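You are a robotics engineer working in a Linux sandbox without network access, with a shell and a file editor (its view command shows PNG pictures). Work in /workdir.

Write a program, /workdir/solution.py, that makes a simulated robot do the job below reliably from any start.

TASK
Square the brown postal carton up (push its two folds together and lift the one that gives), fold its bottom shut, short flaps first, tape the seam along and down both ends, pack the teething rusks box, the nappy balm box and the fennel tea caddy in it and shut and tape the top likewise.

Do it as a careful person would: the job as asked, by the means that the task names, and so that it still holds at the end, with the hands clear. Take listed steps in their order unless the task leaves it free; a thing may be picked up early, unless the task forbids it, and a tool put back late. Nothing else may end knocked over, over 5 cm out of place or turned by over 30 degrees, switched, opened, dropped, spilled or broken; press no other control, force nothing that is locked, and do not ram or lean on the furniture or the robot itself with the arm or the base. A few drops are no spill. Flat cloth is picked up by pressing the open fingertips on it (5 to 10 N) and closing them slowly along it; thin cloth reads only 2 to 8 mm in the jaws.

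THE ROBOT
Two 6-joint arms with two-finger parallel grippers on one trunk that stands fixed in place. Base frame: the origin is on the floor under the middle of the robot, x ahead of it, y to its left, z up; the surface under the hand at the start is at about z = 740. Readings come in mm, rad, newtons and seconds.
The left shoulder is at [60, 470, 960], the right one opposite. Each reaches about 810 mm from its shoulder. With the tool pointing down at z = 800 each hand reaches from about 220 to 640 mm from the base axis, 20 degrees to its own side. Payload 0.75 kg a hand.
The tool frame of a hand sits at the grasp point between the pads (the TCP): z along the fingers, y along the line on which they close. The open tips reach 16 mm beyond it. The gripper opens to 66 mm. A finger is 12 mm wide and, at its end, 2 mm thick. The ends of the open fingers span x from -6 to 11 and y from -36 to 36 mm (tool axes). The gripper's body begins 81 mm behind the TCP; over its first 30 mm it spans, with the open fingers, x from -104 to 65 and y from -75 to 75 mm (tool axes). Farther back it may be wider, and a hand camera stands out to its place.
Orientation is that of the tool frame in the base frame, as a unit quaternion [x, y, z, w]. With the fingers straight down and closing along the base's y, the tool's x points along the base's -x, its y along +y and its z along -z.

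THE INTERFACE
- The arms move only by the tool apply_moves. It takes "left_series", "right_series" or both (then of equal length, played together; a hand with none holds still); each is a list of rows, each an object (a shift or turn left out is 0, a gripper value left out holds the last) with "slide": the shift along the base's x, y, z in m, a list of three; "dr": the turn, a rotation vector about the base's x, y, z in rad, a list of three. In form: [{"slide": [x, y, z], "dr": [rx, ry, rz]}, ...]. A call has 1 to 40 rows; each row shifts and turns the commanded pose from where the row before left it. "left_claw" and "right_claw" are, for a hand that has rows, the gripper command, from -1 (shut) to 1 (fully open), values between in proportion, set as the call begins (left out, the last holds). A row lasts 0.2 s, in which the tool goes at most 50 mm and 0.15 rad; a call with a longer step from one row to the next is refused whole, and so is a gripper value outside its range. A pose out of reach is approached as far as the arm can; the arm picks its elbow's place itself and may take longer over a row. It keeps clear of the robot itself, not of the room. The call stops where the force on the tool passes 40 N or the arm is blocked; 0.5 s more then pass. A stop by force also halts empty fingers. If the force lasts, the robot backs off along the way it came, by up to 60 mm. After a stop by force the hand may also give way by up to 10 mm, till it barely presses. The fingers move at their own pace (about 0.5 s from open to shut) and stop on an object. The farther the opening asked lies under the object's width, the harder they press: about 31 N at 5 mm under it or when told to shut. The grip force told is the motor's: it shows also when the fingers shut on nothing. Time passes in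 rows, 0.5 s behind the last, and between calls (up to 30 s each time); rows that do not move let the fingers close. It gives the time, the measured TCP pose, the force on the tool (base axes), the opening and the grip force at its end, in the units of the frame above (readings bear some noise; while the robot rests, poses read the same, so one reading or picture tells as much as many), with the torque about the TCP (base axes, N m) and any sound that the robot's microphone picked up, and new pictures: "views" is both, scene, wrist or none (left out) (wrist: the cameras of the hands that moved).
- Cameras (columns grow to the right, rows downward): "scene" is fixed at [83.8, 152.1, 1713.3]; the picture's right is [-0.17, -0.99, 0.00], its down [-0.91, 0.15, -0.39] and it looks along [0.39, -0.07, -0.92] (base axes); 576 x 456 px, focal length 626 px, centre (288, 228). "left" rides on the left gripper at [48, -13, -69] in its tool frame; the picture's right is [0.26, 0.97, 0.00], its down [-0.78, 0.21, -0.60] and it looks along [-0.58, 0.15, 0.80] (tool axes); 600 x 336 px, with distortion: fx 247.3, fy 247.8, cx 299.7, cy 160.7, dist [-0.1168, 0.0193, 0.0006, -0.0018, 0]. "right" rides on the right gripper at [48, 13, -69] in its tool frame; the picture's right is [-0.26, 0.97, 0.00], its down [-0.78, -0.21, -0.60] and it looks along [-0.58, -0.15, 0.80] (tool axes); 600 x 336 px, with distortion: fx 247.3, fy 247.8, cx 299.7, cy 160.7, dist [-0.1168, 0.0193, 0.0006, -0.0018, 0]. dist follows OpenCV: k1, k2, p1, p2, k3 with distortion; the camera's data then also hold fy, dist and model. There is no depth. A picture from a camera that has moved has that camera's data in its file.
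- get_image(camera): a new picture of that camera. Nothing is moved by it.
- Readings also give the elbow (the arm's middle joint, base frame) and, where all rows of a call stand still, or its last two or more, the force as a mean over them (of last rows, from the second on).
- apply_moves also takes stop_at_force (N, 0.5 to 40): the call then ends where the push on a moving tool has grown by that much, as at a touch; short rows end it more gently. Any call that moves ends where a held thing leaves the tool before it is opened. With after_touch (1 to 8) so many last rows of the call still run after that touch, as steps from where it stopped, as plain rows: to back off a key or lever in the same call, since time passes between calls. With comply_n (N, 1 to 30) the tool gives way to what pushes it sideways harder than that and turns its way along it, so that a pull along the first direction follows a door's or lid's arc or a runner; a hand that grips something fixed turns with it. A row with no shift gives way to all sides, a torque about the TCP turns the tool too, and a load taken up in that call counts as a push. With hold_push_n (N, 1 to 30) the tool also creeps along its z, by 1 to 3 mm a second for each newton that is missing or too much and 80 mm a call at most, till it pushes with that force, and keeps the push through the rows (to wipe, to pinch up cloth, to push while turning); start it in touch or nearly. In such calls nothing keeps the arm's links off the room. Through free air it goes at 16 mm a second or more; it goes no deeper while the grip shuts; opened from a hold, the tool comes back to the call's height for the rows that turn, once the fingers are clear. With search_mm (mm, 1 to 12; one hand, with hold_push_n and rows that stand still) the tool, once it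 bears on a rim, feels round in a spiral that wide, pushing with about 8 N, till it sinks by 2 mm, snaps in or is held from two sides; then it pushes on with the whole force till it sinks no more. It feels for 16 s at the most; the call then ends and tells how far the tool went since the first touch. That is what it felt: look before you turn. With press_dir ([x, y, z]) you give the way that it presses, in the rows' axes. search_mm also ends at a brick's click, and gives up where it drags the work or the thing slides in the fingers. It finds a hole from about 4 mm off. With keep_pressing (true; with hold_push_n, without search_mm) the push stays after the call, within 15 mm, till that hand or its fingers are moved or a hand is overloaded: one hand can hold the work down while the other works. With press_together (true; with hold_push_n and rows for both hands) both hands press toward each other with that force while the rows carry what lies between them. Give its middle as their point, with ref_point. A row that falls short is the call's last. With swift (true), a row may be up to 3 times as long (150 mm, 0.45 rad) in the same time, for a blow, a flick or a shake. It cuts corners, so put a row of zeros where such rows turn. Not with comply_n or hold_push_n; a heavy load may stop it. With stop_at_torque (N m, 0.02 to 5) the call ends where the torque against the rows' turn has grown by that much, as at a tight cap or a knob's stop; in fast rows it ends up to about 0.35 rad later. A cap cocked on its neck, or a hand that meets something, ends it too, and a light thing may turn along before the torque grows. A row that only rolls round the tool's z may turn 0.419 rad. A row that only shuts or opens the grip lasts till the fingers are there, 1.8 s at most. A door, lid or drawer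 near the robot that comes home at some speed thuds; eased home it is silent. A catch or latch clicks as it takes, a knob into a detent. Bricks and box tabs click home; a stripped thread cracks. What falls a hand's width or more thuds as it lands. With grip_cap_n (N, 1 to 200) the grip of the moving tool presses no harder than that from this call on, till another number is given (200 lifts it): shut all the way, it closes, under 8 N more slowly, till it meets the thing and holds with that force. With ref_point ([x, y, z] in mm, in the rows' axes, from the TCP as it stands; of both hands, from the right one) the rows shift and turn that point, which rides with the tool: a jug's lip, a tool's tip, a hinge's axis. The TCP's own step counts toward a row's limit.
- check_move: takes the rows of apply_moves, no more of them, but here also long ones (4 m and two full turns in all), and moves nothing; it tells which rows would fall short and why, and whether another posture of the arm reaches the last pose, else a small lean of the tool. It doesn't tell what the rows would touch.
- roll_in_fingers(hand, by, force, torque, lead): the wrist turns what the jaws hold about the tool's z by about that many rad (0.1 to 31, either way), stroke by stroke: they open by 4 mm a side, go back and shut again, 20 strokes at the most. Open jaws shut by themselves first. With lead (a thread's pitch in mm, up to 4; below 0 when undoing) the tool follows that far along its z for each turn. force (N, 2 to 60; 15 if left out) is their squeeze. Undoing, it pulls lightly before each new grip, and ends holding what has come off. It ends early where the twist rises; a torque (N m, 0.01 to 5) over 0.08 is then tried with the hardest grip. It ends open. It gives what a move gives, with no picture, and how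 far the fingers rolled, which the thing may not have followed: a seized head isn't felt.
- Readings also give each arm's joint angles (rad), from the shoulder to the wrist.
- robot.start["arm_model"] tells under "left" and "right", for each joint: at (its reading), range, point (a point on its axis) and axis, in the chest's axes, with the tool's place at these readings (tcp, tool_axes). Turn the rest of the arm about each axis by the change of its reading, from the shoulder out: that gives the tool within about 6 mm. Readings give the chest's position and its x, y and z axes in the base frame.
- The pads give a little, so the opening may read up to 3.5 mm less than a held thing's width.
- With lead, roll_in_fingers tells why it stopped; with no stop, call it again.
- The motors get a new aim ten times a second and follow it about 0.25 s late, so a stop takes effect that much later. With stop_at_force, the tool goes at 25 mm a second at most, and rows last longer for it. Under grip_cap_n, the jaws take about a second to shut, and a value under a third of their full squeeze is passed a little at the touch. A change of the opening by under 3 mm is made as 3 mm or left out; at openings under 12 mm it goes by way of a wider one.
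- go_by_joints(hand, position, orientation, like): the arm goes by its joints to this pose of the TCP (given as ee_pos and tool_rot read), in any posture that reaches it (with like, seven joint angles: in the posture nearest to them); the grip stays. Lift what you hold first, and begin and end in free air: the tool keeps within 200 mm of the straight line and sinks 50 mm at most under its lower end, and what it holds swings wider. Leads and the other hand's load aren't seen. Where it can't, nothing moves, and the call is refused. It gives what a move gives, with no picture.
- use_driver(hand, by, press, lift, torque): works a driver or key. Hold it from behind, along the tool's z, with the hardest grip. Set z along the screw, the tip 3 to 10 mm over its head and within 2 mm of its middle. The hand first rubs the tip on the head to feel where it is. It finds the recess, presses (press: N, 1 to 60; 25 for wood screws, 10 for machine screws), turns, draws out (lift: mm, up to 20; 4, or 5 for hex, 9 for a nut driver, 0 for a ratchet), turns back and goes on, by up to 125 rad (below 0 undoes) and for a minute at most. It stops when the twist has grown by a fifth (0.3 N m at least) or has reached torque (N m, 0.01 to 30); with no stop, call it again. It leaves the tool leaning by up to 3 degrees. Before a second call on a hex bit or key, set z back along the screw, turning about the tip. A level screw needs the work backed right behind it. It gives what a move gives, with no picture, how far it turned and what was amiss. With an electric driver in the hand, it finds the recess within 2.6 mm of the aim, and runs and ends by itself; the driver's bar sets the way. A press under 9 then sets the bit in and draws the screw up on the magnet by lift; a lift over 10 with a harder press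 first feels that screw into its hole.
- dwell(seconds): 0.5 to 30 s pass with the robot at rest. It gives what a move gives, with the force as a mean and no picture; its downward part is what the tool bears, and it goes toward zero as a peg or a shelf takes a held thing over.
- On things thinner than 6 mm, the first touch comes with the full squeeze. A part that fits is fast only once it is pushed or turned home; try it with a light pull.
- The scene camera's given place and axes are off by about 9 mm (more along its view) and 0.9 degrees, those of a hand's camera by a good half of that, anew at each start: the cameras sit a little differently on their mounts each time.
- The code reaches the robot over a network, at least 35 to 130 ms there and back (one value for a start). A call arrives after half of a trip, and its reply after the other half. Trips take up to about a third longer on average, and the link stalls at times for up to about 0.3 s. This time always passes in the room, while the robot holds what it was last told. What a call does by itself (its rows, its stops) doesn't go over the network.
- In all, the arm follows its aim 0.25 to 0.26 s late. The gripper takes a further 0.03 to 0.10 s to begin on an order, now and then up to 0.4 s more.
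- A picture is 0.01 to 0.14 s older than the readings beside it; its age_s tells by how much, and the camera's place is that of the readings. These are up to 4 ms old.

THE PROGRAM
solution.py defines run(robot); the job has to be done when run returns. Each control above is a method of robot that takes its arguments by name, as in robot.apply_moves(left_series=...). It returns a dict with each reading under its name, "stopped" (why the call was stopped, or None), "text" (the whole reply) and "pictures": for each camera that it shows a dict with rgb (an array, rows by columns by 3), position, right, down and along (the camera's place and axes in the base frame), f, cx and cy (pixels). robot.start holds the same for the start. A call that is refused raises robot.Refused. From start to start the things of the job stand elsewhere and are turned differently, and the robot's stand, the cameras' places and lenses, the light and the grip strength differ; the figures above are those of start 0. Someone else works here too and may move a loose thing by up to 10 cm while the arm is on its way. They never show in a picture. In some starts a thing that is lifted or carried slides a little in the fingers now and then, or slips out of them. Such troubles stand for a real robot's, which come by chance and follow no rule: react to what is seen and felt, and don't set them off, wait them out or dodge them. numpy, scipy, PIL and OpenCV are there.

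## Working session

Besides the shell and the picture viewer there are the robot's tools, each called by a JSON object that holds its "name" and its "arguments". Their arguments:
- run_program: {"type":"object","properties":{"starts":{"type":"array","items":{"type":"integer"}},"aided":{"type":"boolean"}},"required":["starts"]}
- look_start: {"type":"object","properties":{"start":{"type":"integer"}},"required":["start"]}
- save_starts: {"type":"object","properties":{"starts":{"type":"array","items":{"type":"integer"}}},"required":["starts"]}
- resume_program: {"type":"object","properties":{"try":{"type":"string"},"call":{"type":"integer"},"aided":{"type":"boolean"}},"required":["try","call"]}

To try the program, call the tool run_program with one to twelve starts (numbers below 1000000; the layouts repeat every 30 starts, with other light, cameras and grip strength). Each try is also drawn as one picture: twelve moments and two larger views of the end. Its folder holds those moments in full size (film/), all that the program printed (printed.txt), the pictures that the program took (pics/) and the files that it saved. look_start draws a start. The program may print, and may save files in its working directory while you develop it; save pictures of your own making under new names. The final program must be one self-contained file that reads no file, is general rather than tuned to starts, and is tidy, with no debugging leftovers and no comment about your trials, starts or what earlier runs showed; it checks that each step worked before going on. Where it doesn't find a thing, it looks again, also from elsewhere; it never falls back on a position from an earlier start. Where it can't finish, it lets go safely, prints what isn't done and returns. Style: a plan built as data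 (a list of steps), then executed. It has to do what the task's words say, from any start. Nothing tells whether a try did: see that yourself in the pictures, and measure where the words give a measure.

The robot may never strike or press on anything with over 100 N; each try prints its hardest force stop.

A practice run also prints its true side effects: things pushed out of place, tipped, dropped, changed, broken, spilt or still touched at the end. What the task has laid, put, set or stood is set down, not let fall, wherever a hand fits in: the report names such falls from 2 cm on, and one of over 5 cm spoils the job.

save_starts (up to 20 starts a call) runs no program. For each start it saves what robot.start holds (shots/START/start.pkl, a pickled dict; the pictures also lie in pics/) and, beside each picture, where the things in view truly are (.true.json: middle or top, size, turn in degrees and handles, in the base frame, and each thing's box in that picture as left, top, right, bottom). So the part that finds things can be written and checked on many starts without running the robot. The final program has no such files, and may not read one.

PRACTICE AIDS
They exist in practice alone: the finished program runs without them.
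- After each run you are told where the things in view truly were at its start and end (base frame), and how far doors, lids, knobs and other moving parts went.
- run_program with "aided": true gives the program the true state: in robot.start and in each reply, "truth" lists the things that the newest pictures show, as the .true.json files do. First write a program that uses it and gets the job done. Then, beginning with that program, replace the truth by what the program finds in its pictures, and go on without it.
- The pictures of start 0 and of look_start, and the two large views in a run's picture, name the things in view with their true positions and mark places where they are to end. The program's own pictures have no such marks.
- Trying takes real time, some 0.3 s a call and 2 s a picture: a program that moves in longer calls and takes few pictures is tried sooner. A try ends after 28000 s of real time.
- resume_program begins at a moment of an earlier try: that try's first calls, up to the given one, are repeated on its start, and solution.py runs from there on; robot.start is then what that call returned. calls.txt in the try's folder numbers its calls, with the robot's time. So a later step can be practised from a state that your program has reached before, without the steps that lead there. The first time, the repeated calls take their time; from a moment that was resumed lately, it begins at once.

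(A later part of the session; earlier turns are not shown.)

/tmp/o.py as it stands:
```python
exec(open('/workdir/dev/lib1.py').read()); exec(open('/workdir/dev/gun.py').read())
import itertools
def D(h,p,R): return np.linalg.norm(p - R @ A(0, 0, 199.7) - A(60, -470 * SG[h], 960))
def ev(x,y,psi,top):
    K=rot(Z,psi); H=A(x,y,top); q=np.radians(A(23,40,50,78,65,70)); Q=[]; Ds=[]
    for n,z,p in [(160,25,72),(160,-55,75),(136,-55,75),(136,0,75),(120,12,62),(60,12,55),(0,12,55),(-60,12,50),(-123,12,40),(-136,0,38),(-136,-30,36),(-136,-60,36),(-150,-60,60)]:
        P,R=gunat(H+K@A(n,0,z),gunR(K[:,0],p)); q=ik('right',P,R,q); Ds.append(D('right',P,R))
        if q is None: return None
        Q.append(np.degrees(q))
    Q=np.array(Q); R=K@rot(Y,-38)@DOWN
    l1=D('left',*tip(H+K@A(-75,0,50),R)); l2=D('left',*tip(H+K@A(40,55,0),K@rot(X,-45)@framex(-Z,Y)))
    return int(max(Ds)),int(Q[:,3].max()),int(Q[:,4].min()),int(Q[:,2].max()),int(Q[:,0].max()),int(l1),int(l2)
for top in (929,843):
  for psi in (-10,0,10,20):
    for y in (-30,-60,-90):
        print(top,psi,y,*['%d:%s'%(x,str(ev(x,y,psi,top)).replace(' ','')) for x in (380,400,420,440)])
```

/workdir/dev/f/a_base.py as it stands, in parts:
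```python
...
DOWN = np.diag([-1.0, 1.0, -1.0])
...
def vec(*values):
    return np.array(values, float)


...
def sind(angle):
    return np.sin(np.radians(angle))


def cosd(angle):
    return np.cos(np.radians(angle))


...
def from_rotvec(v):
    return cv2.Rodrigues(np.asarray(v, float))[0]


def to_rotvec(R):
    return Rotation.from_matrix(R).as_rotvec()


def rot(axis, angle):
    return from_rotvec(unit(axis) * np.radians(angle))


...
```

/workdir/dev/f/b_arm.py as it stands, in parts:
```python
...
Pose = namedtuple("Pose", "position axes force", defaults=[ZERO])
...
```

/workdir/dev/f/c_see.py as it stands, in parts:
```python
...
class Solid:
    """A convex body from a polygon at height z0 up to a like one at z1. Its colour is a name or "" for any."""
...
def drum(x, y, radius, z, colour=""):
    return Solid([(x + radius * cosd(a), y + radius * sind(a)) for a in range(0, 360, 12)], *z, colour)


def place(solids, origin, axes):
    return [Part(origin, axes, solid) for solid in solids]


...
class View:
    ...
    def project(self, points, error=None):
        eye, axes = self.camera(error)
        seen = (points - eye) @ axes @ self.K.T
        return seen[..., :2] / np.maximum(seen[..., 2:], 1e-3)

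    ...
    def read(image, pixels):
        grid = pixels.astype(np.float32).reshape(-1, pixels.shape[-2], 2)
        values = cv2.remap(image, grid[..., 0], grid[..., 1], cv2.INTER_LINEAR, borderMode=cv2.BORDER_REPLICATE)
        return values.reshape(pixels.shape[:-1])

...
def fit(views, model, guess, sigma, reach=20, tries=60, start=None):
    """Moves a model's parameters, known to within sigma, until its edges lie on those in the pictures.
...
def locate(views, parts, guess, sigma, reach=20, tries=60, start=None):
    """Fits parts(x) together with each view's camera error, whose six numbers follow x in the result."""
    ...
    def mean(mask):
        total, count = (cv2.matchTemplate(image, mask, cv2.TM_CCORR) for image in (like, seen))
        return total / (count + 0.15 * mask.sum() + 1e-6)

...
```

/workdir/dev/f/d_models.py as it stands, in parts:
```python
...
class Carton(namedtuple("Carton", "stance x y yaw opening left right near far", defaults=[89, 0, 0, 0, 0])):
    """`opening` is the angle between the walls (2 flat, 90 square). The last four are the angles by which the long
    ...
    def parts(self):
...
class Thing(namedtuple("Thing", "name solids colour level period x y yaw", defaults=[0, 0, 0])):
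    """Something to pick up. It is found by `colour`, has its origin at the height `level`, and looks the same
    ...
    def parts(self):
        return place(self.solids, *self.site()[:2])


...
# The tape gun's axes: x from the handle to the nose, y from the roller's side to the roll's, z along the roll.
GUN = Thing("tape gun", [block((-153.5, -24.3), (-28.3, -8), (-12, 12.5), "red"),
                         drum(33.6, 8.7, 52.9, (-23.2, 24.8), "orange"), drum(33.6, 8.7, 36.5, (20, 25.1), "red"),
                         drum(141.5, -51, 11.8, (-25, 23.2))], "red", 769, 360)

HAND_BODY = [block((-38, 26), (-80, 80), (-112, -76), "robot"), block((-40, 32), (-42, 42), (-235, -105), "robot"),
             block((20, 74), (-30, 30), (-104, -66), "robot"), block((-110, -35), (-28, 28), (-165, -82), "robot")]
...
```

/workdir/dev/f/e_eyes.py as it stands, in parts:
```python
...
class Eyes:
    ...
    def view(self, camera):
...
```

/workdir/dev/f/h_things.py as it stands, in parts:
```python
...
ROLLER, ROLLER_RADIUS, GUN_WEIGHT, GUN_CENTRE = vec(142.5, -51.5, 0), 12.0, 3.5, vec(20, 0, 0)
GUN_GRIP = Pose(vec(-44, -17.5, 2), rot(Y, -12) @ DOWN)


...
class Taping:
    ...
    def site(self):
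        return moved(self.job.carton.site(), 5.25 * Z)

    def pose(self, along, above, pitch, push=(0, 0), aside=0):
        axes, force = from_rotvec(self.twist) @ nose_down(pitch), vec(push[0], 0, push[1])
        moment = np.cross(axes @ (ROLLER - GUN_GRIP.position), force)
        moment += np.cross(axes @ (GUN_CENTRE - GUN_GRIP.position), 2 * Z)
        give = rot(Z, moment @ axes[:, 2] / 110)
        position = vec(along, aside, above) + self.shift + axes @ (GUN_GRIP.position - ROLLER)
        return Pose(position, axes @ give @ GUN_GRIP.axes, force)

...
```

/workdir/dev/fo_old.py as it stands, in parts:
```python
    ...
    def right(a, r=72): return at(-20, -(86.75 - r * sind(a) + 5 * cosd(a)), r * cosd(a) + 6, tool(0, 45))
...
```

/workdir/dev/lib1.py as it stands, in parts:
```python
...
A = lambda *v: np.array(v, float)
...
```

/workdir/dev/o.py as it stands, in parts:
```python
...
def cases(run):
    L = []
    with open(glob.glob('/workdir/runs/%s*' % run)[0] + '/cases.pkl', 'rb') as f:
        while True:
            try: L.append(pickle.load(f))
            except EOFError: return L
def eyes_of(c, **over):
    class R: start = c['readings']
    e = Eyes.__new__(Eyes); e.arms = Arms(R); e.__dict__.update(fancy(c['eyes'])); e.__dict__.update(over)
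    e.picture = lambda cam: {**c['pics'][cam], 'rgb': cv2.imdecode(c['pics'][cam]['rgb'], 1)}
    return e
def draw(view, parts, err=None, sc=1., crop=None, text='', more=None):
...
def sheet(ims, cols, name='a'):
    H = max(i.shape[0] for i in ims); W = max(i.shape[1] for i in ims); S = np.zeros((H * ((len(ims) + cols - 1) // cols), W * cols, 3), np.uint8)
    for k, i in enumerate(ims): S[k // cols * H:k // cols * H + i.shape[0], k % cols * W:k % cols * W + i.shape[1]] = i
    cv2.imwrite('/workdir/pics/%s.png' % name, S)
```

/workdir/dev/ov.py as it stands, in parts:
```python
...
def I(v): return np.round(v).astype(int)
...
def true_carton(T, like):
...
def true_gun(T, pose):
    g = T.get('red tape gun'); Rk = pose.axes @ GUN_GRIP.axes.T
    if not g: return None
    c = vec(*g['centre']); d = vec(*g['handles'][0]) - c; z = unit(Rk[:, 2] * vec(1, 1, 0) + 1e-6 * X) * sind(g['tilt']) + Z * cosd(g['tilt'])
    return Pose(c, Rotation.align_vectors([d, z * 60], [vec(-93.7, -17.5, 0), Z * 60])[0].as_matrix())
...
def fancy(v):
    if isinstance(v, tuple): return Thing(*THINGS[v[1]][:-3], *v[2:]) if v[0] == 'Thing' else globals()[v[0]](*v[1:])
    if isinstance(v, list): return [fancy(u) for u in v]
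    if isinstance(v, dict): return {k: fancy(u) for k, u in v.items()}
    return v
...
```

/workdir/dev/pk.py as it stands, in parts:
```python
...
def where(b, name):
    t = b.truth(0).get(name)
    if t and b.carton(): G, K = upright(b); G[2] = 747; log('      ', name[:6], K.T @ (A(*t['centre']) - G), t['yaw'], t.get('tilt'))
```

View /workdir/pics/a.png

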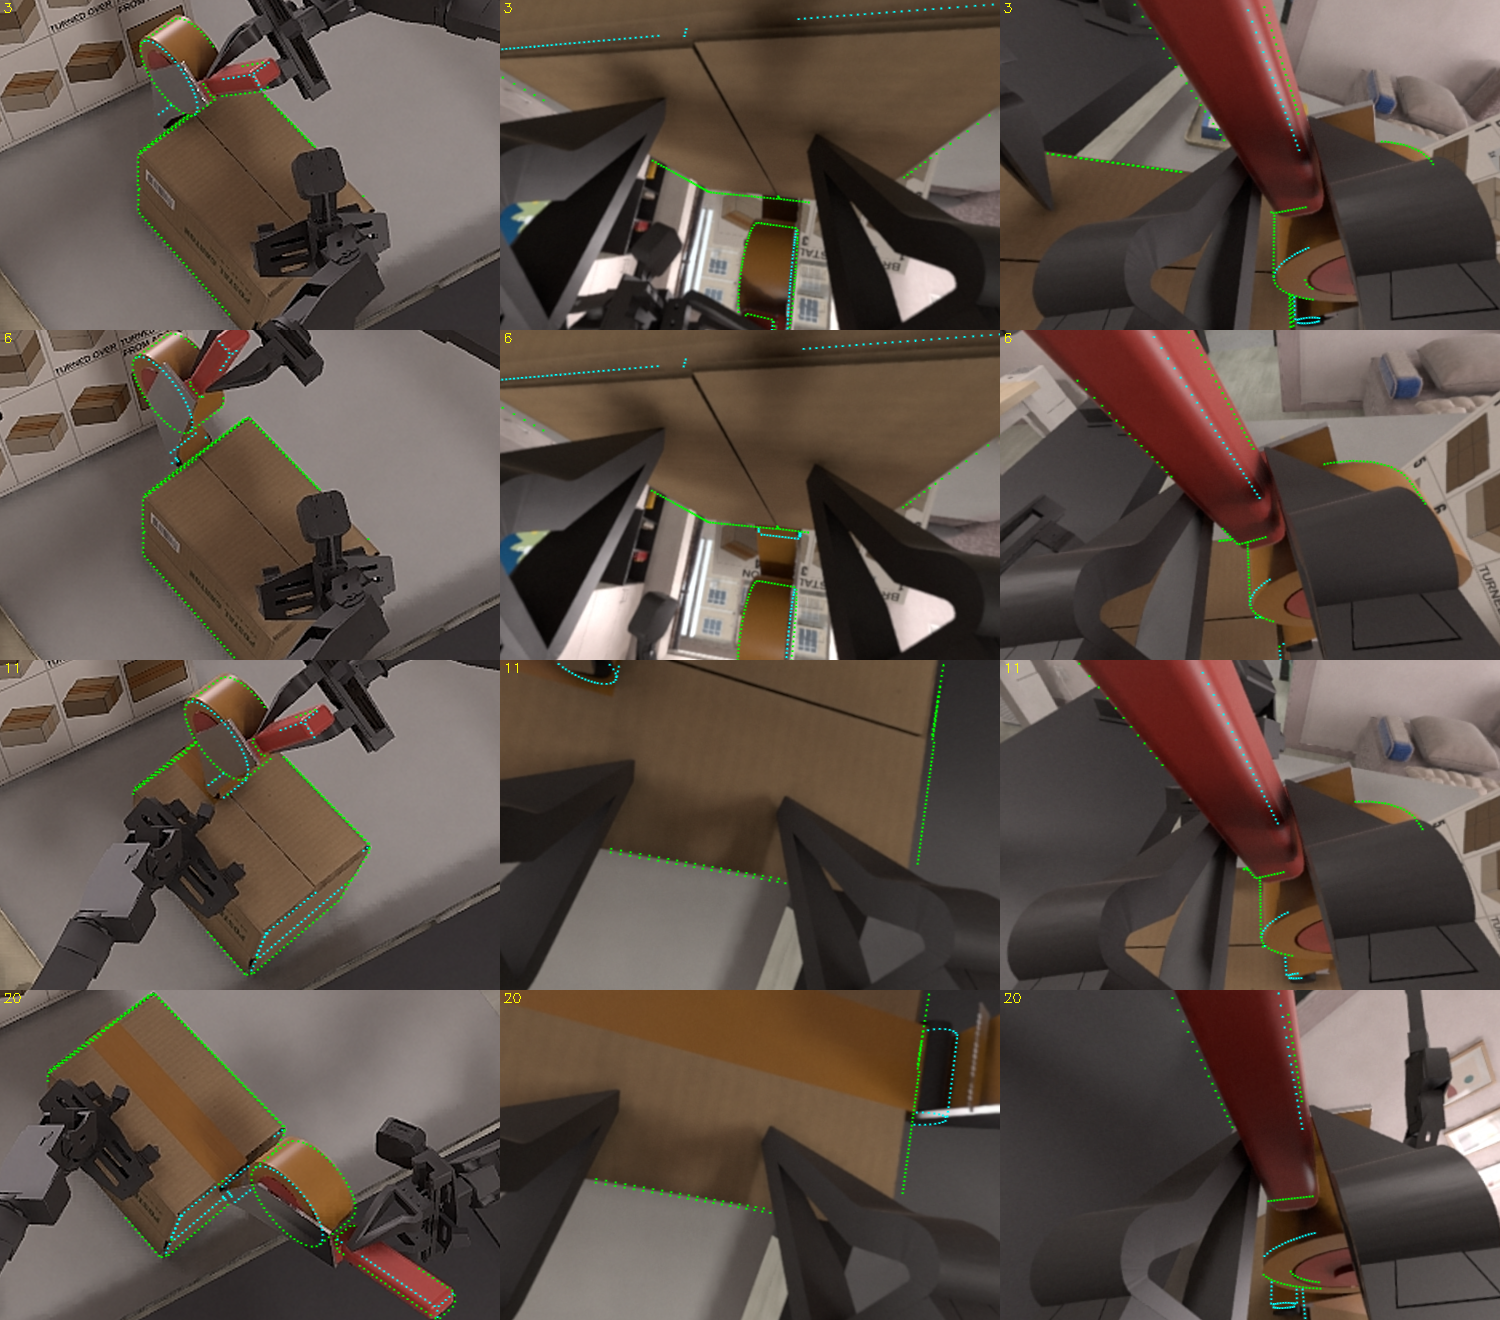

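```bash
cd /workdir; cat > dev/t2.py <<'E'
exec(open('/workdir/dev/o.py').read())
ims=[]
for run,i,cam in (('079_start30',0,'scene'),('079_start31',0,'scene'),('079_start42',0,'scene'),('079_start43',0,'scene'),('079_start37',25,'scene'),('079_start30',12,'left'),('079_start31',24,'left'),('079_start42',7,'left')):
    c=[c for c in cases(run) if c['kind']=='held'][i]; e=eyes_of(c); t=true_gun(c['T'],e.arms.right.pose); v=e.view(cam)
    carton=fancy(c['args'])[0]; tc=true_carton(c['T'],carton) or carton
    tc=Carton(tc.stance,*np.where(np.isnan(tc[1:]),carton[1:],tc[1:]))
    err=None
    if cam=='left': err=fit([v],lambda x:[(tc.parts()+place(GUN.solids,t.position,t.axes),x)],np.zeros(6),v.doubt,30,100).x
    gx,gy=np.meshgrid(np.arange(-60,190,.5),np.arange(90,-90,-.5)); pts=t.position+np.stack([gx,gy,0*gx-27],-1)@t.axes.T
    px=v.project(pts,err).astype(np.float32); im=cv2.remap(v.rgb[...,::-1],px[...,0],px[...,1],cv2.INTER_CUBIC); im=np.clip(im*1.6,0,255).astype(np.uint8)
    for x in range(-50,190,25):
        for y in range(-75,90,25): cv2.circle(im,(int((x+60)*2),int((90-y)*2)),2 if x and y else 3,(0,255,0) if x and y else (0,0,255),-1)
    ims.append(im)
sheet(ims,3)
E
python3 dev/t2.py
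```

```text
(no output)
```

View /workdir/pics/a.png

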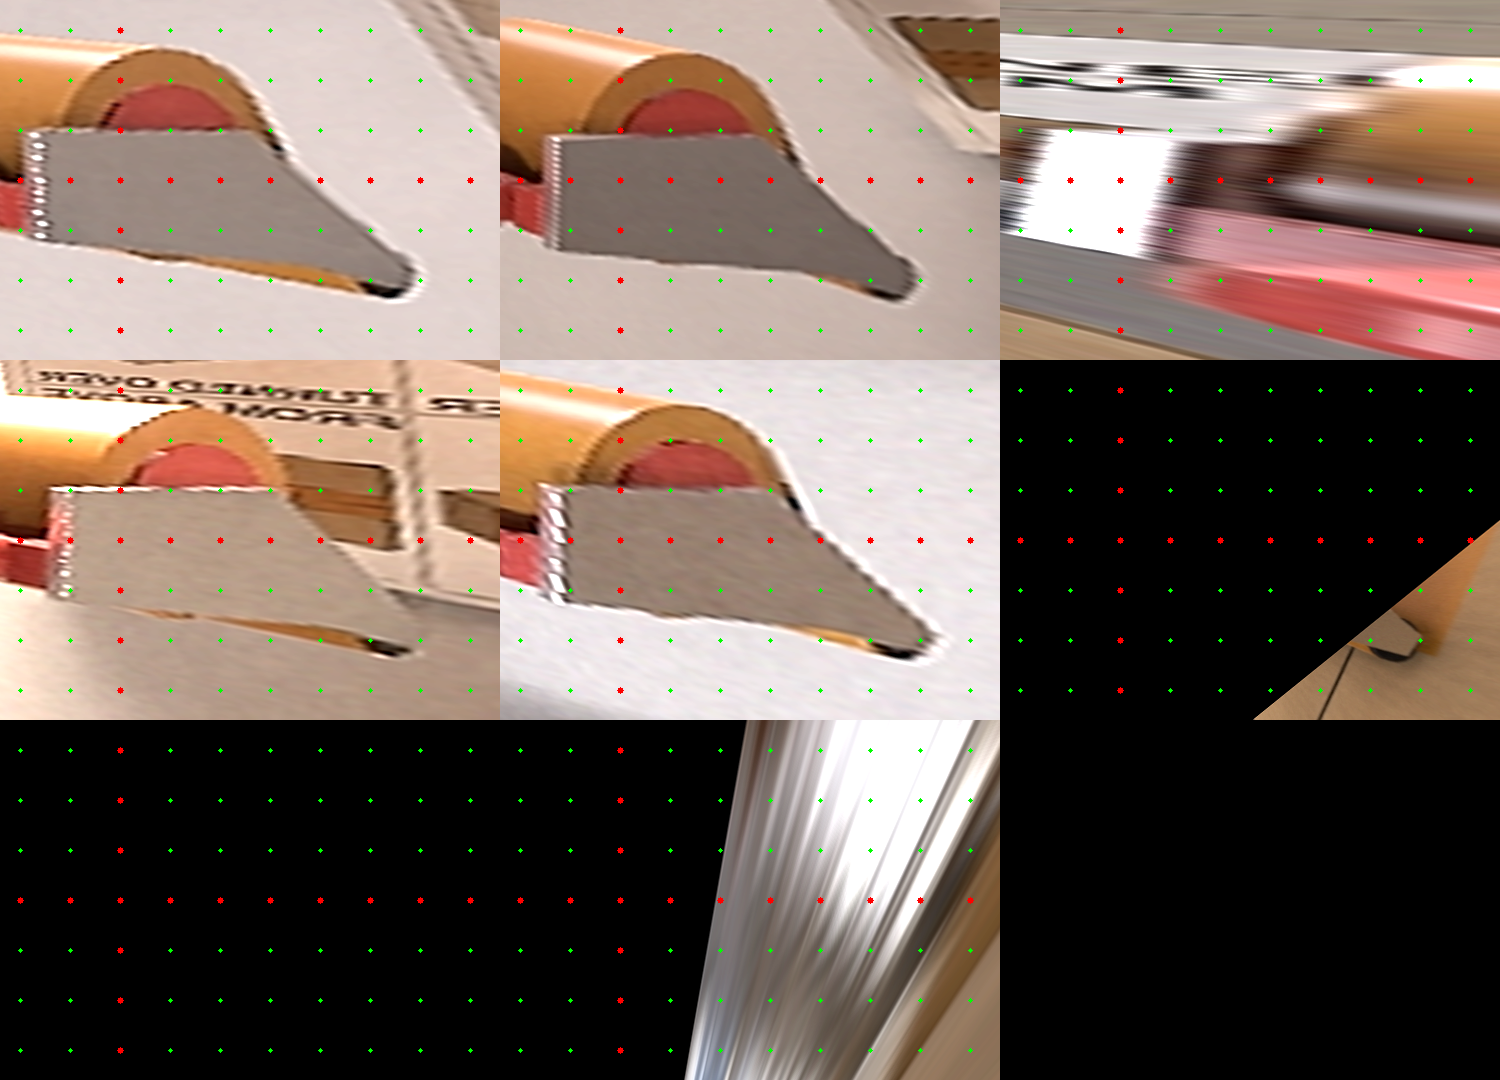

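```bash
cd /workdir; python3 - <<'E'
import re
p='dev/f/c_see.py'; s=open(p).read()
s=s.replace('''def place(solids, origin, axes):''','''def bar(x, y, z, radius, colour=""):
    """A block whose edges along x are rounded."""
    solid = Solid([(np.clip(999 * cosd(a), y[0] + radius, y[1] - radius) + radius * cosd(a),
                    np.clip(999 * sind(a), z[0] + radius, z[1] - radius) + radius * sind(a))
                   for a in range(15, 360, 30)], *x, colour)
    solid.corners, solid.normals, solid.middle = (np.roll(v, 1, -1) for v in (solid.corners, solid.normals, solid.middle))
    return solid


def place(solids, origin, axes):''')
open(p,'w').write(s)
E
cat > dev/t3.py <<'E'
exec(open('/workdir/dev/o.py').read())
def gun_solids(m):
    return [bar((m[0],m[1]),(m[2],m[3]),(m[4],m[5]),m[6],'red'), drum(m[7],m[8],m[9],(m[10],m[11]),'orange'), drum(m[7],m[8],m[12],(m[10]-.3,m[11]+.3),'red'), drum(141.5,-51,11.8,(-25,23.2),'dark'),
      Solid([(-32,-31),(65,-39),(70,25),(-32,25)],-28,-26,''),Solid([(65,-39),(146,-56),(151,-42),(70,25)],-28,-26,'')]
m0=vec(-153.5,-24.3,-28.3,-8,-12,12.5,5,33.6,8.7,52.9,-24,24.3,36.5)
ms=vec(2,2,1.5,1.5,1.5,1.5,2,1.5,1.5,1,1,1,1)
R=[];ims=[]
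for run in ('079_start30','079_start31','079_start37','079_start42','079_start43'):
  C=[c for c in cases(run) if c['kind']=='held']
  for i in (0,1,8,18,25,27):
    c=C[i]; e=eyes_of(c); t=true_gun(c['T'],e.arms.right.pose); views=[e.view(k) for k in ('right','scene','left')]
    views[0].doubt=vec(3,3,3,4,4,4); views[2].doubt=vec(3,3,3,4,4,4)
    carton=fancy(c['args'])[0]; tc=true_carton(c['T'],carton) or carton
    tc=Carton(tc.stance,*np.where(np.isnan(tc[1:]),carton[1:],tc[1:]))
    P=lambda x: place(gun_solids(x[:13]),t.position+x[16:19],from_rotvec(np.radians(x[13:16]))@t.axes)+tc.parts()
    f=locate(views,P,np.r_[m0,np.zeros(6)],np.r_[0*ms,.5,.5,.5,.7,.7,.7],30,100)
    f=locate(views,P,np.r_[m0,np.zeros(6)],np.r_[ms,.5,.5,.5,.7,.7,.7],6,1,f.x)
    R.append(f.x[:13])
    if i in (1,) : print(run,f.found,f.x[19:25]); ims+= [draw(views[0],P(f.x),f.x[19:25],1,(500,330)),draw(views[1],P(f.x)[:6],f.x[25:31],2.5,(500,330))]
print(np.median(R,0)); print(np.std(R,0)); sheet(ims[:6],3)
E
python3 dev/t3.py
```

```text
079_start30 [0.9 0.9 0.8] [-0.9 -0.1 -0.1 -0.9  2.   1.2]
079_start31 [0.9 0.9 0.9] [-1.5  0.5  1.  -1.8  2.5 -0.2]
079_start37 [0.4 0.9 0.9] [-2.   1.2  2.5 -7.3  4.  -0.1]
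079_start42 [0.6 0.7 0.9] [-0.6 -0.4 -1.1 -1.6 -0.3  1.6]
079_start43 [0.8 0.9 0.7] [ 0.3 -0.3 -0.2  2.7 -0.   4. ]
[-153.5  -23.7  -28.1   -8.1  -12.1   12.9    5.    33.8    9.4   53.   -23.9   24.3   36.5]
[0.2 0.3 0.4 0.5 0.3 0.3 0.3 0.3 0.4 0.2 0.2 0.3 0.2]
```

View /workdir/pics/a.png

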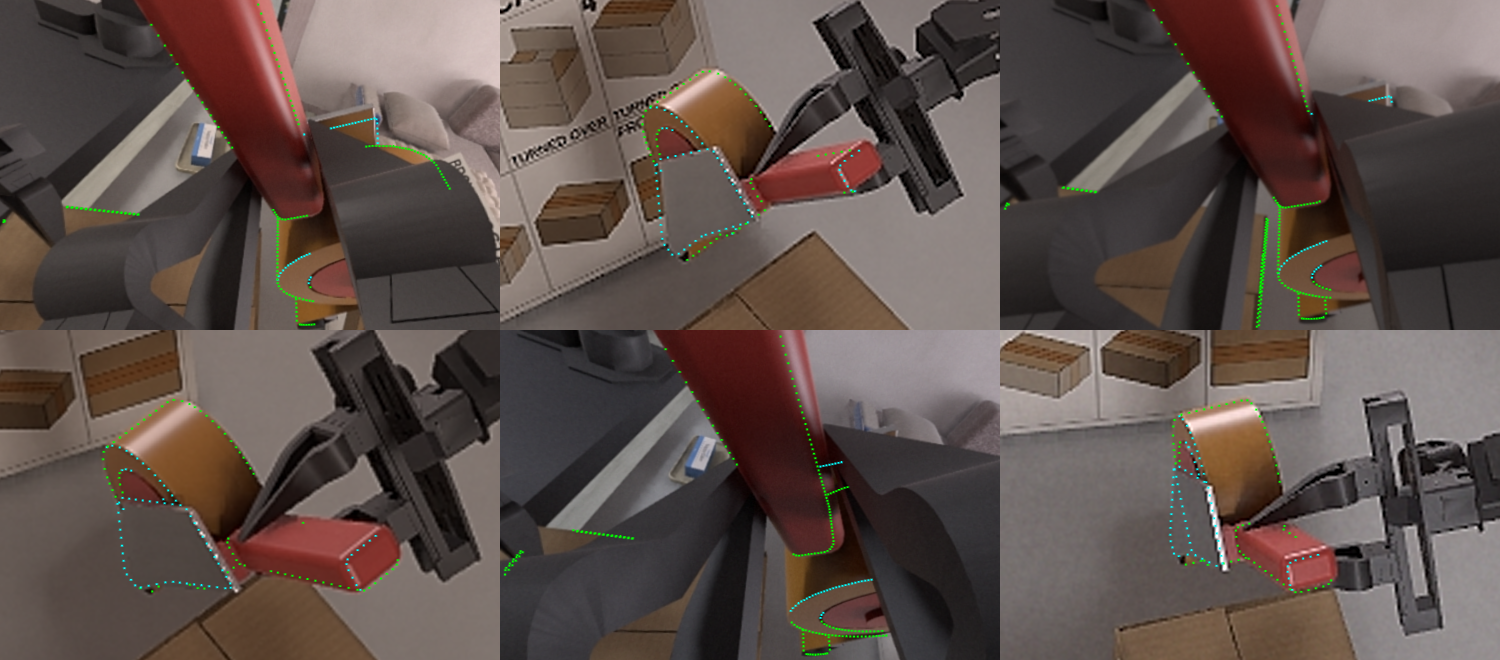

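```bash
cd /workdir; python3 - <<'E'
p='dev/f/d_models.py'; s=open(p).read()
a=s.index('GUN = Thing('); b=s.index('HAND_BODY')
s=s[:a]+'''GUN = Thing("tape gun", [bar((-153.5, -23.7), (-28, -8), (-12.3, 12.7), 4.5, "red"),
                         drum(33.8, 9.3, 53, (-23.9, 24.3), "orange"), drum(33.8, 9.3, 36.5, (-24.2, 24.6), "red"),
                         drum(141.5, -51, 11.8, (-25, 23.2), "dark"),
                         Solid([(-32, -31), (65, -39), (70, 25), (-32, 25)], -28.5, -26, ""),
                         Solid([(65, -39), (146, -56), (151, -42), (70, 25)], -28.5, -26, "")], "red", 769, 360)
GUN_GRIP = Pose(vec(-44, -17.5, 2), rot(Y, -12) @ DOWN)

'''+s[b:]
open(p,'w').write(s)
p='dev/f/h_things.py'; s=open(p).read()
s=s.replace('GUN_GRIP = Pose(vec(-44, -17.5, 2), rot(Y, -12) @ DOWN)\n','')
open(p,'w').write(s)
E
cat > dev/t4.py <<'E'
exec(open('/workdir/dev/o.py').read())
import time
O=dict(a.split('=') for a in sys.argv[2:])
def held(e,carton,before,cams):
    views=[e.view(k) for k in cams]; hand=e.arms.right.pose
    views[0].doubt=vec(2,2,2,3,3,3)
    def gun(x):
        axes=from_rotvec(np.radians(x[9:12]))@hand.axes@GUN_GRIP.axes.T@from_rotvec(np.radians(x[:3]))
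        return Pose(hand.position+x[12:15]+axes@(x[3:6]-GUN_GRIP.position),axes)
    def cart(x): return carton._replace(x=carton.x+x[6],y=carton.y+x[7],yaw=carton.yaw+x[8],left=89.5,right=89.5)
    def model(x):
        parts=place(GUN.solids,*gun(x)[:2])+cart(x).parts()
        return [(parts,err) for err in x[9:].reshape(-1,6)]
    sigma=np.concatenate([[1.5,1,6,3,.7,3,3,3,1]]+[v.doubt for v in views])
    guess=np.zeros(len(sigma))
    if before is not None: guess[:6]=before[:6]*vec(.7,.7,1,.7,.7,.7); guess[6:9]=before[6:9]
    f=fit(views,model,guess,sigma,int(O.get('reach',25)),int(O.get('tries',100)),before)
    return f,gun(f.x),cart(f.x),views,model
for run in sys.argv[1].split(','):
  C=[c for c in cases('079_start'+run) if c['kind']=='held']; E=[]; x=None; last=-99; ims=[]; t0=time.process_time()
  for i,c in enumerate(C):
    e=eyes_of(c); t=true_gun(c['T'],e.arms.right.pose); carton=fancy(c['args'])[0]; tc=true_carton(c['T'],carton) or carton
    if c['n']-last>20: x=None
    last=c['n']
    if not t: continue
    f,g,cc,views,model=held(e,carton,x,O.get('cams','right,scene,left').split(',')); x=f.x
    loc=lambda g,k: k.site().axes.T@(g.position+g.axes@ROLLER-k.site().position)
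    tc=tc._replace(opening=89)
    d=np.r_[loc(g,cc)-loc(t,tc),np.degrees(cc.site().axes.T@to_rotvec(g.axes@t.axes.T))]; E.append(d)
    if 'v' in O: print(i,I(loc(t,tc)),I(d),I(f.x[:15]),f.found)
    if str(i) in O.get('show','').split(','): ims+=[draw(v,*m,1.6 if k==1 else 1,(500,330),i) for k,(v,m) in enumerate(zip(views,model(x)))]
  E=np.array(E); print(run,len(E),'mean',E.mean(0),'sd',E.std(0),'max',np.abs(E).max(0),'%.1fs'%((time.process_time()-t0)/len(E)))
  if ims: sheet(ims,3)
E
(python3 dev/t4.py 30,31,37 > /tmp/a.txt &  python3 dev/t4.py 42,43,49 > /tmp/b.txt; wait); cat /tmp/a.txt /tmp/b.txt
```

```text
30 52 mean [ 0.  -0.1  1.2  0.2 -0.4  0.3] sd [1.9 2.  2.4 0.8 0.7 0.7] max [4.7 4.9 8.4 2.4 3.  2.3] 0.7s
31 52 mean [ 0.  -1.4 -0.3 -0.3 -0.4  0.7] sd [1.9 2.6 1.9 0.9 0.7 0.6] max [5.5 7.4 4.7 2.3 1.6 2. ] 0.7s
37 52 mean [ 1.9 -1.3  6.3  0.2  0.1  2.1] sd [2.6 3.3 4.9 1.5 0.7 1.1] max [ 8.1 10.7 18.7  3.8  2.4  4.4] 0.7s
42 52 mean [ 0.9 -0.9  7.1  0.3 -0.2 -0.6] sd [3.5 3.2 7.2 1.2 1.  1.1] max [ 9.2  6.6 26.   3.6  3.2  2.4] 0.8s
43 52 mean [-3.2 -3.8 -0.8 -1.5 -2.4 -0.4] sd [5.9 5.4 6.3 1.6 1.8 1.1] max [18.  18.2 26.6  5.7 11.5  2.4] 0.7s
49 10 mean [-4.4 -0.1  0.6 -0.3  0.5  0.3] sd [2.1 2.7 1.4 1.3 0.4 0.6] max [7.8 3.9 2.5 2.2 1.1 1.7] 0.7s
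```

```bash
cd /workdir; (python3 dev/t4.py 43 v=1 show=3,14,22,40 > /tmp/a.txt &  python3 dev/t4.py 42 v=1 > /tmp/b.txt; wait); sq(){ sed 's/  */ /g; s/\[ /[/g'; }; head -26 /tmp/a.txt | sq; head -26 /tmp/b.txt | sq
```

```text
0 [165 -108 66] [0 0 1 -1 -1 0] [1 2 0 -2 0 3 2 1 0 1 -1 1 2 1 5] [0.7 0.9 0.8]
1 [157 3 48] [1 1 3 -1 -3 0] [0 2 1 -5 0 3 3 1 0 1 -2 0 1 0 2] [0.7 0.8 0.7]
2 [160 2 -39] [1 2 3 0 -3 0] [0 2 0 -6 0 3 3 1 0 3 -3 -1 2 1 2] [0.7 0.8 0.8]
3 [153 0 -40] [-4 2 2 0 -2 1] [0 2 1 -6 0 3 3 1 0 2 -1 0 0 1 2] [0.7 0.9 0.8]
4 [134 1 -43] [2 -4 0 -2 -2 1] [0 2 5 -5 0 3 3 1 0 1 -1 0 3 1 2] [0.5 0.9 0.9]
5 [134 1 -28] [2 -1 -6 -1 -2 -1] [1 2 12 1 0 3 3 1 1 2 -1 -1 2 1 0] [0.7 0.8 0.8]
6 [135 1 -5] [2 -5 -3 -1 -2 -2] [1 2 13 1 0 3 3 1 1 1 -1 -1 1 0 3] [0.7 0.8 0.8]
7 [133 3 19] [1 -2 -6 -1 -2 0] [1 3 1 4 0 4 3 1 1 1 -1 0 0 1 0] [0.7 0.8 0.8]
8 [109 1 20] [3 -3 -2 -1 -3 -1] [2 3 1 3 0 4 3 1 1 1 -2 0 0 2 2] [0.8 0.8 0.7]
9 [101 -1 15] [1 -3 -1 -2 -2 1] [1 3 5 3 0 3 3 2 0 1 -1 1 0 1 4] [0.6 0.8 0.7]
10 [80 -3 15] [1 -3 -1 -2 -2 1] [0 3 6 2 0 4 3 2 0 1 -1 1 0 1 2] [0.6 0.8 0.7]
11 [50 -2 15] [1 -2 -5 -1 -2 1] [1 3 6 3 0 4 2 3 0 2 -1 1 0 0 0] [0.7 0.8 0.7]
12 [21 -3 15] [-1 -18 -4 -6 -2 1] [0 2 6 3 0 3 2 4 0 -2 -1 0 -1 -1 0] [0.6 0.7 0.7]
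13 [-11 -5 15] [-1 -17 -3 -6 -2 1] [0 2 6 2 0 4 3 4 0 -2 -1 0 -1 0 0] [0.6 0.7 0.7]
14 [-40 -4 15] [-1 -17 -3 -5 -2 1] [-1 1 6 2 0 4 3 4 0 -2 -1 0 -1 -1 0] [0.5 0.7 0.6]
15 [-69 -3 15] [3 -14 -3 -5 -3 2] [-1 1 7 2 0 4 2 4 0 -1 -1 1 1 0 0] [0.7 0.8 0.6]
16 [-101 -1 15] [0 -13 -3 -4 -2 1] [-1 1 6 1 0 4 3 4 0 0 -1 1 1 -1 0] [0.6 0.8 0.6]
17 [-111 -2 15] [0 -12 -4 -4 -2 1] [0 1 6 2 0 4 3 4 0 0 -1 0 0 0 -1] [0.6 0.8 0.6]
18 [-140 -8 11] [-6 0 8 0 -5 0] [0 2 1 -1 0 3 3 4 0 1 -2 -2 0 0 2] [0.8 0.8 0.5]
19 [-140 -4 -3] [-7 -1 7 -1 -4 0] [1 2 1 -1 0 3 3 4 0 1 -2 -2 1 0 2] [0.8 0.8 0.5]
20 [-136 -5 -11] [-15 -10 8 -4 -4 -1] [0 2 -7 -3 0 4 3 5 0 -1 -1 -3 -2 0 1] [0.6 0.8 0.5]
21 [-136 -8 -31] [-17 -4 7 -3 -3 0] [0 2 -8 -4 0 5 4 4 0 0 0 -2 -2 1 1] [0.7 0.8 0.5]
22 [-136 -6 -39] [-18 -7 6 -3 -3 -1] [1 2 -9 -5 0 5 4 4 0 -1 -1 -3 -1 1 1] [0.6 0.8 0.5]
23 [-186 7 -10] [-10 -8 3 -2 -2 0] [1 1 -10 -2 1 7 4 4 0 0 0 -1 -1 2 1] [0.6 0.8 0.6]
24 [-200 -3 45] [-4 -7 4 -2 -2 0] [1 1 -10 -1 1 8 2 4 0 -1 0 0 0 2 0] [0.5 0.8 0.5]
25 [-134 -196 80] [1 -2 -1 -1 -1 0] [1 2 -10 1 0 6 1 4 0 1 -1 1 3 4 -1] [0.7 0.9 0.5]
0 [163 -109 54] [2 -4 2 -1 -1 -2] [1 1 0 0 0 -1 3 -3 0 -2 -1 -2 1 3 -4] [0.7 0.8 0.8]
1 [160 4 47] [-2 -4 1 -1 0 -1] [1 2 1 1 -1 -4 4 -3 0 -2 0 -2 1 0 0] [0.6 0.8 0.7]
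2 [157 -1 -43] [2 -3 2 -1 -1 -2] [2 1 1 2 -1 -4 5 -3 0 -3 -1 -1 1 0 -2] [0.7 0.8 0.7]
3 [151 -3 -40] [1 -2 1 0 0 -2] [2 1 1 3 -1 -4 4 -2 0 -3 -1 -1 1 0 -2] [0.7 0.8 0.7]
4 [135 0 -41] [-1 2 1 1 0 -2] [2 1 2 2 -1 -4 4 -3 0 -1 -1 -1 1 2 -1] [0.6 0.8 0.7]
5 [134 0 -22] [0 2 0 1 -1 -2] [1 2 10 4 -1 -4 4 -3 0 -2 -1 -2 1 2 0] [0.8 0.8 0.7]
6 [130 8 8] [-3 -2 1 0 0 -2] [1 1 10 3 -1 -3 4 -3 0 -1 0 -1 0 1 1] [0.7 0.8 0.6]
7 [135 2 25] [-1 -4 2 0 0 -1] [2 2 1 4 -1 -3 4 -3 1 -2 -1 -1 1 -1 0] [0.6 0.8 0.6]
8 [113 0 26] [1 -5 2 -1 0 -2] [2 2 2 4 -1 -3 4 -3 1 -2 -1 -1 2 -1 0] [0.6 0.8 0.6]
9 [105 -2 15] [1 -2 2 0 0 -2] [2 2 5 4 -1 -4 4 -3 1 -2 -1 -2 3 1 -1] [0.7 0.8 0.7]
10 [82 -5 15] [0 -1 2 0 0 -2] [3 2 5 3 -1 -2 4 -2 1 -2 -1 -1 2 2 -2] [0.7 0.8 0.7]
11 [53 -4 15] [-1 -3 5 0 0 0] [2 2 5 2 -1 -2 3 1 0 -2 -1 0 1 0 0] [0.7 0.9 0.6]
12 [22 -3 15] [0 -2 4 0 0 1] [1 2 6 3 -1 -3 2 2 0 -2 0 0 1 0 -1] [0.7 0.8 0.7]
13 [-8 -4 15] [-6 3 3 1 1 0] [1 2 6 3 -1 -3 2 2 0 -1 1 0 0 0 0] [0.5 0.8 0.6]
14 [-38 -5 15] [-1 7 3 3 0 0] [1 2 6 4 -1 -3 2 2 0 0 1 -1 1 1 -1] [0.6 0.7 0.7]
15 [-66 -3 15] [0 5 3 2 0 -1] [1 1 6 3 -1 -3 2 2 0 0 0 -1 2 1 -1] [0.4 0.7 0.7]
16 [-97 -3 15] [4 0 5 1 -1 0] [-1 2 6 4 -1 -3 2 2 0 0 -1 -2 2 0 0] [0.7 0.6 0.6]
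17 [-109 -2 16] [3 3 4 2 0 0] [-1 2 6 4 -1 -3 2 1 0 0 -1 -2 3 0 0] [0.6 0.7 0.7]
18 [-157 -1 7] [3 -1 13 1 1 0] [0 1 1 0 0 -1 3 1 0 -3 0 0 -3 0 1] [0.8 0.8 0.5]
19 [-144 -5 -4] [4 2 13 2 0 1] [0 2 1 -2 0 1 3 1 0 -3 0 0 -1 1 -1] [0.9 0.8 0.5]
20 [-135 -5 -7] [2 -1 13 1 1 0] [0 1 -6 -2 0 1 3 1 0 -3 0 -1 -2 1 0] [0.8 0.8 0.4]
21 [-137 -7 -25] [3 -1 12 1 1 0] [0 0 -7 -2 0 1 3 1 0 -2 1 -1 -2 1 -1] [0.8 0.8 0.5]
22 [-135 -8 -40] [5 1 17 1 -1 1] [-1 0 -7 -2 0 1 3 1 0 -2 -1 -1 -2 1 1] [0.8 0.8 0.4]
23 [-168 -4 -2] [2 0 15 2 0 -1] [0 1 -7 -2 1 1 2 1 0 -2 -1 -3 2 0 1] [0.7 0.8 0.5]
24 [-171 -4 61] [-4 6 9 4 0 0] [1 1 -7 -2 1 1 3 2 0 0 -1 -2 0 -1 0] [0.6 0.7 0.5]
25 [-110 -200 89] [-3 5 10 3 0 1] [0 0 -7 -3 0 2 2 2 0 -1 0 -1 0 1 0] [0.6 0.8 0.6]
```

View /workdir/pics/a.png

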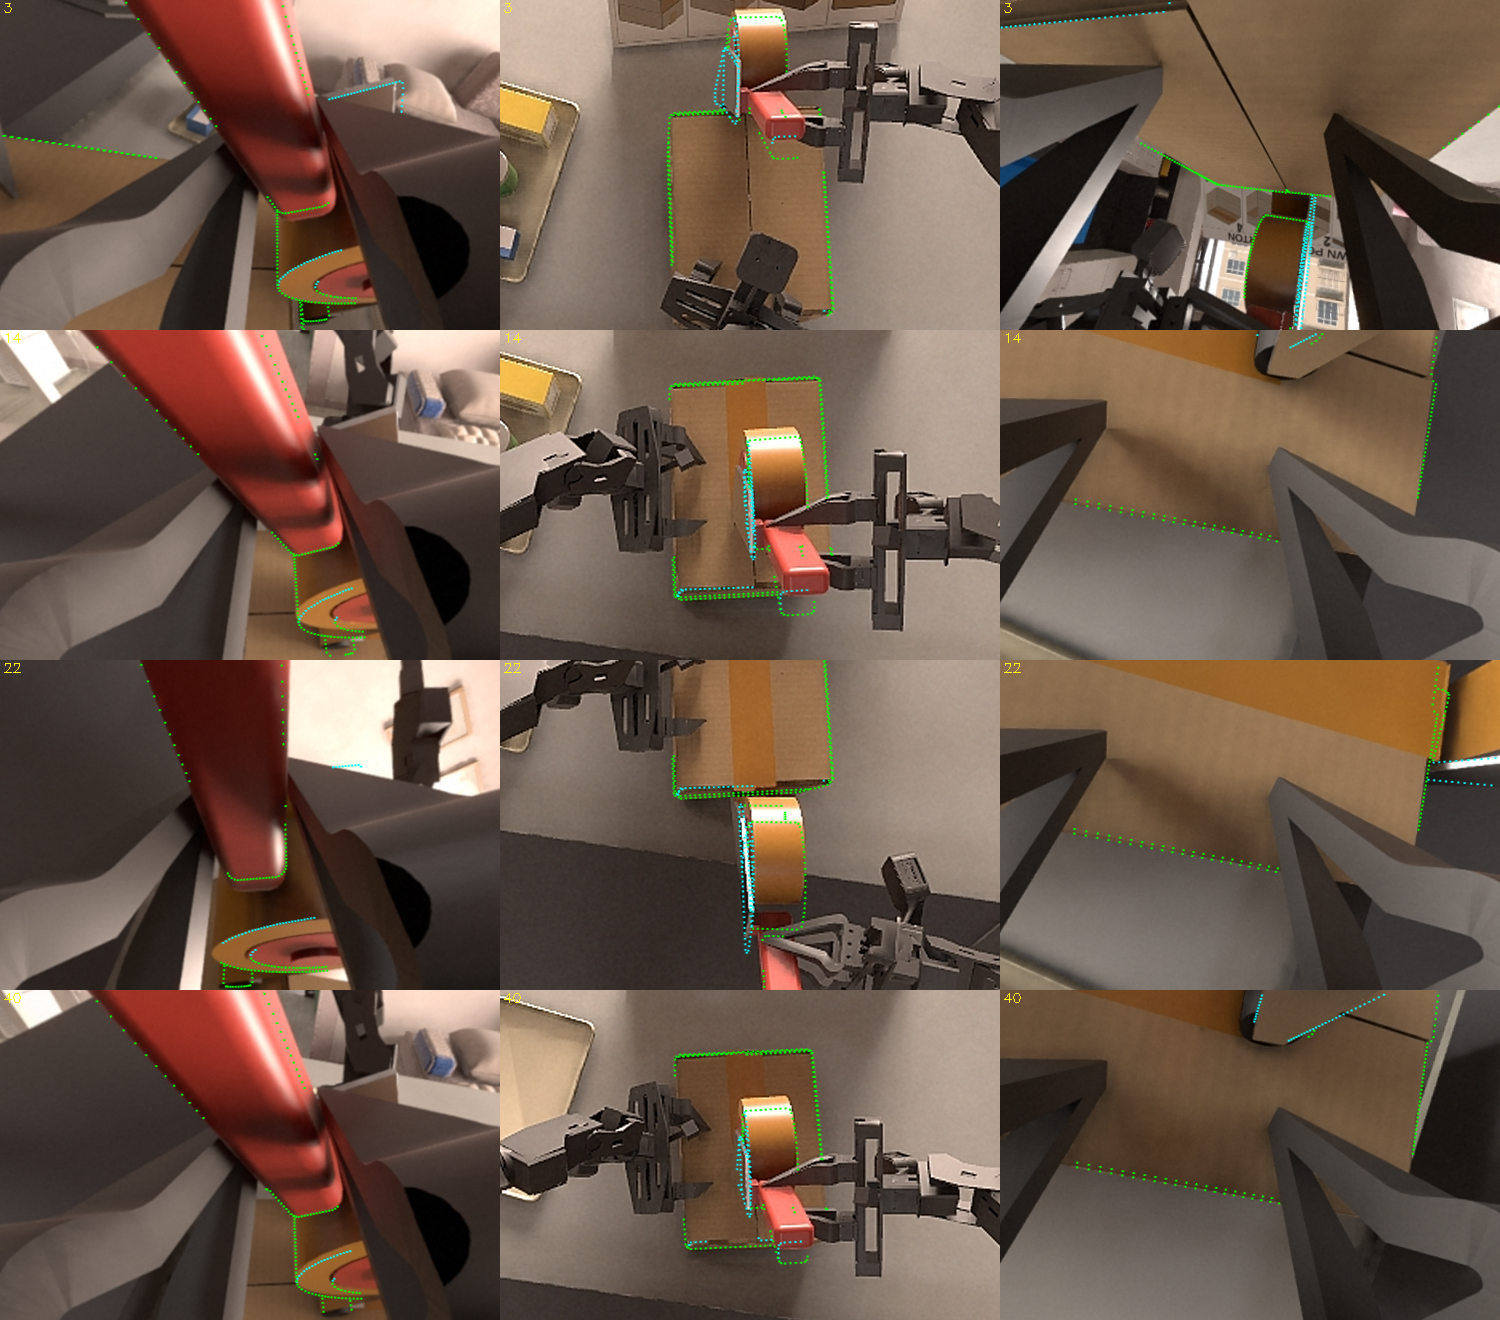

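```bash
cd /workdir; cat > dev/t5.py <<'E'
exec(open('/workdir/dev/o.py').read())
rows={}
for run in ('30','31','37','42','43','49'):
  C=[c for c in cases('079_start'+run) if c['kind']=='held']; last=-99
  for c in C:
    e=eyes_of(c); pose=e.arms.right.pose; t=true_gun(c['T'],pose); carton=fancy(c['args'])[0]; tc=true_carton(c['T'],carton) or carton
    if c['n']-last>20: L=rows[run+'_%d'%c['n']]=[]
    last=c['n']
    if not t: continue
    Rk=pose.axes@GUN_GRIP.axes.T; k=Pose(pose.position-Rk@GUN_GRIP.position,Rk); A=tc.site().axes.T
    L.append(np.r_[A@(t.position+t.axes@ROLLER-k.position-k.axes@ROLLER),A@(t.position+t.axes@GUN_GRIP.position-pose.position),np.degrees(A@to_rotvec(t.axes@k.axes.T))])
for j,name in ((1,'roller y'),(3,'grip x'),(4,'grip y'),(5,'grip z'),(7,'pitch')):
  print(name)
  for k,L in rows.items():
    if len(L)>12 and (j==1 or int(k[3:])<300): print(k,' '.join('%3d'%round(v[j]) for v in L))
E
python3 dev/t5.py
```

```text
roller y
30_156  -4  -2  -3  -3   0   0   0   2   0   2   4   2   1   1   1   0  -1   1  -1   0   2   2  -1  -2  -2  -3
30_438  -2  -3  -2  -1   0   0  -2   2   0   2   1   1   1   1   1   0   0   0   0   1   2   1   1  -3  -4  -5
31_157   1   1   1   2   3   2   2   2   4   2   4   2   2   0   1   1  -1  -1  -1   0   0   0   1  -2  -3  -5
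31_440  -1   0   1   0   4   4   4   9   6   7   8   7   8   7   7   7   7   7   7   6   7   7   6   5   5   4
37_155   6   8   7   8   5   3   3   3   4   4   5   5   4   4   5   4   3   2   9  10  10  10  10   4   2  -3
37_445   0   2   1   3   1   4   3   6   6   6   6   6   5   4   7   4   6   4  15  15  15  13  15   6   2   0
42_153   5   7   6   5   8   6   9  10  10   9   9   8   7   5   4   4   3   3   1  -1  -1  -3  -4  -9  -9  -8
42_435   4   5   5   5   8  11  11  13  13  13  12  12  10  10  11   9   8   7  10  13  14  12  13   6   5   8
43_158   6   4   6   6   9   8   8  11  11  12  13  14  12  11  10  10  12  11   2   3   1   1  -1   5   3   8
43_440   5   4   4   4   6   7   4   6   7   6   8   7   5   7   6   7   8   8  -2  -2  -3  -4  -6  -5  -2  -1
grip x
30_156  -2  -1  -2  -2  -1  -1   0  -1   0   0  -1   0  -1  -1   0  -1  -1   0  -1   0   0   0   0   0  -1   0
31_157   0  -1  -1  -2  -2  -1  -1   0   1   0   0   0   0  -1   0   0   0   0   2   2   2   2   2   1   1   0
37_155   1   0  -3  -3  -2  -1   0   0   0  -1  -1  -1  -2  -2  -2  -2  -2  -2   0   1   0  -1  -2   1   3   1
42_153  -1  -1  -3  -2  -2   0   0   0   0   0   0   0  -1  -1  -1  -1  -1   0 -11 -10 -10 -11 -11  -4   0   0
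43_158   1   2   4   4   3   4   4   4   4   4   4   4   5   5   5   5   4   5  11  12  13  13  13   9   6   3
grip y
30_156   1   1   1   1   1   1   1   1   1   1   1   1   1   1   1   0   0   1   0   0   1   0   0   0   0   0
31_157   1   2   2   2   2   1   2   1   2   1   1   1   1   1   2   2   1   1   1   1   1   1   1   1   1  -1
37_155   9   9   9   9   9   9   9   8   8   7   7   7   6   6   6   5   4   4   5   4   5   4   4   3   2   4
42_153   6   6   6   6   8   8   8   6   6   6   7   6   6   6   6   5   5   5   6   6   6   5   5   5   4   6
43_158  -6  -6  -5  -6  -6  -6  -6  -6  -6  -5  -5  -5  -4  -5  -5  -5  -4  -4  -4  -4  -5  -5  -5  -5  -5  -3
grip z
30_156   0   0   1   0  -1  -2  -1  -3  -3  -3  -3  -3  -2  -2  -2  -3  -2  -2  -1  -1  -2  -2  -1  -2  -2  -3
31_157  -3  -3  -3  -2  -4  -5  -5  -7  -7  -6  -5  -6  -5  -5  -5  -5  -5  -5  -2  -2  -2  -3  -2  -3  -5  -6
37_155 -17 -16 -17 -16 -18 -19 -19 -20 -19 -19 -20 -20 -19 -19 -19 -19 -19 -19 -10 -11 -11 -11 -11 -13 -15 -21
42_153  -5  -3  -6  -6  -5  -4  -4  -7  -6  -7  -7  -7  -7  -8  -7  -7  -7  -7 -13 -13 -14 -14 -13 -12  -6  -6
43_158   7   8   9   8   7   6   6   4   4   4   4   4   5   4   5   5   4   4   6   6   4   4   4   3   0   0
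pitch
30_156   1   0   1   0  -2  -9  -9   0   0  -4  -3  -4  -4  -4  -4  -4  -4  -4   1   1   7   8   7   7   7   7
31_157   1   1   1   1  -2  -9  -9   0   0  -2  -1  -2  -2  -2  -2  -2  -2  -2   0   0   6   8   7   7   7   7
37_155   2   2   2   2  -1  -8  -8   0   0  -3  -3  -3  -3  -3  -3  -3  -3  -4   0   0   5   6   6   6   6   8
42_153  -1  -1   0  -1  -3 -10 -10  -2  -2  -6  -5  -6  -5  -6  -6  -6  -6  -6  -1  -1   6   8   7   6   6   7
43_158   0   0   0   0  -4 -11 -12   0   0  -5  -5  -5  -5  -5  -5  -5  -5  -5   1   1   9  11  11  12  11  10
```

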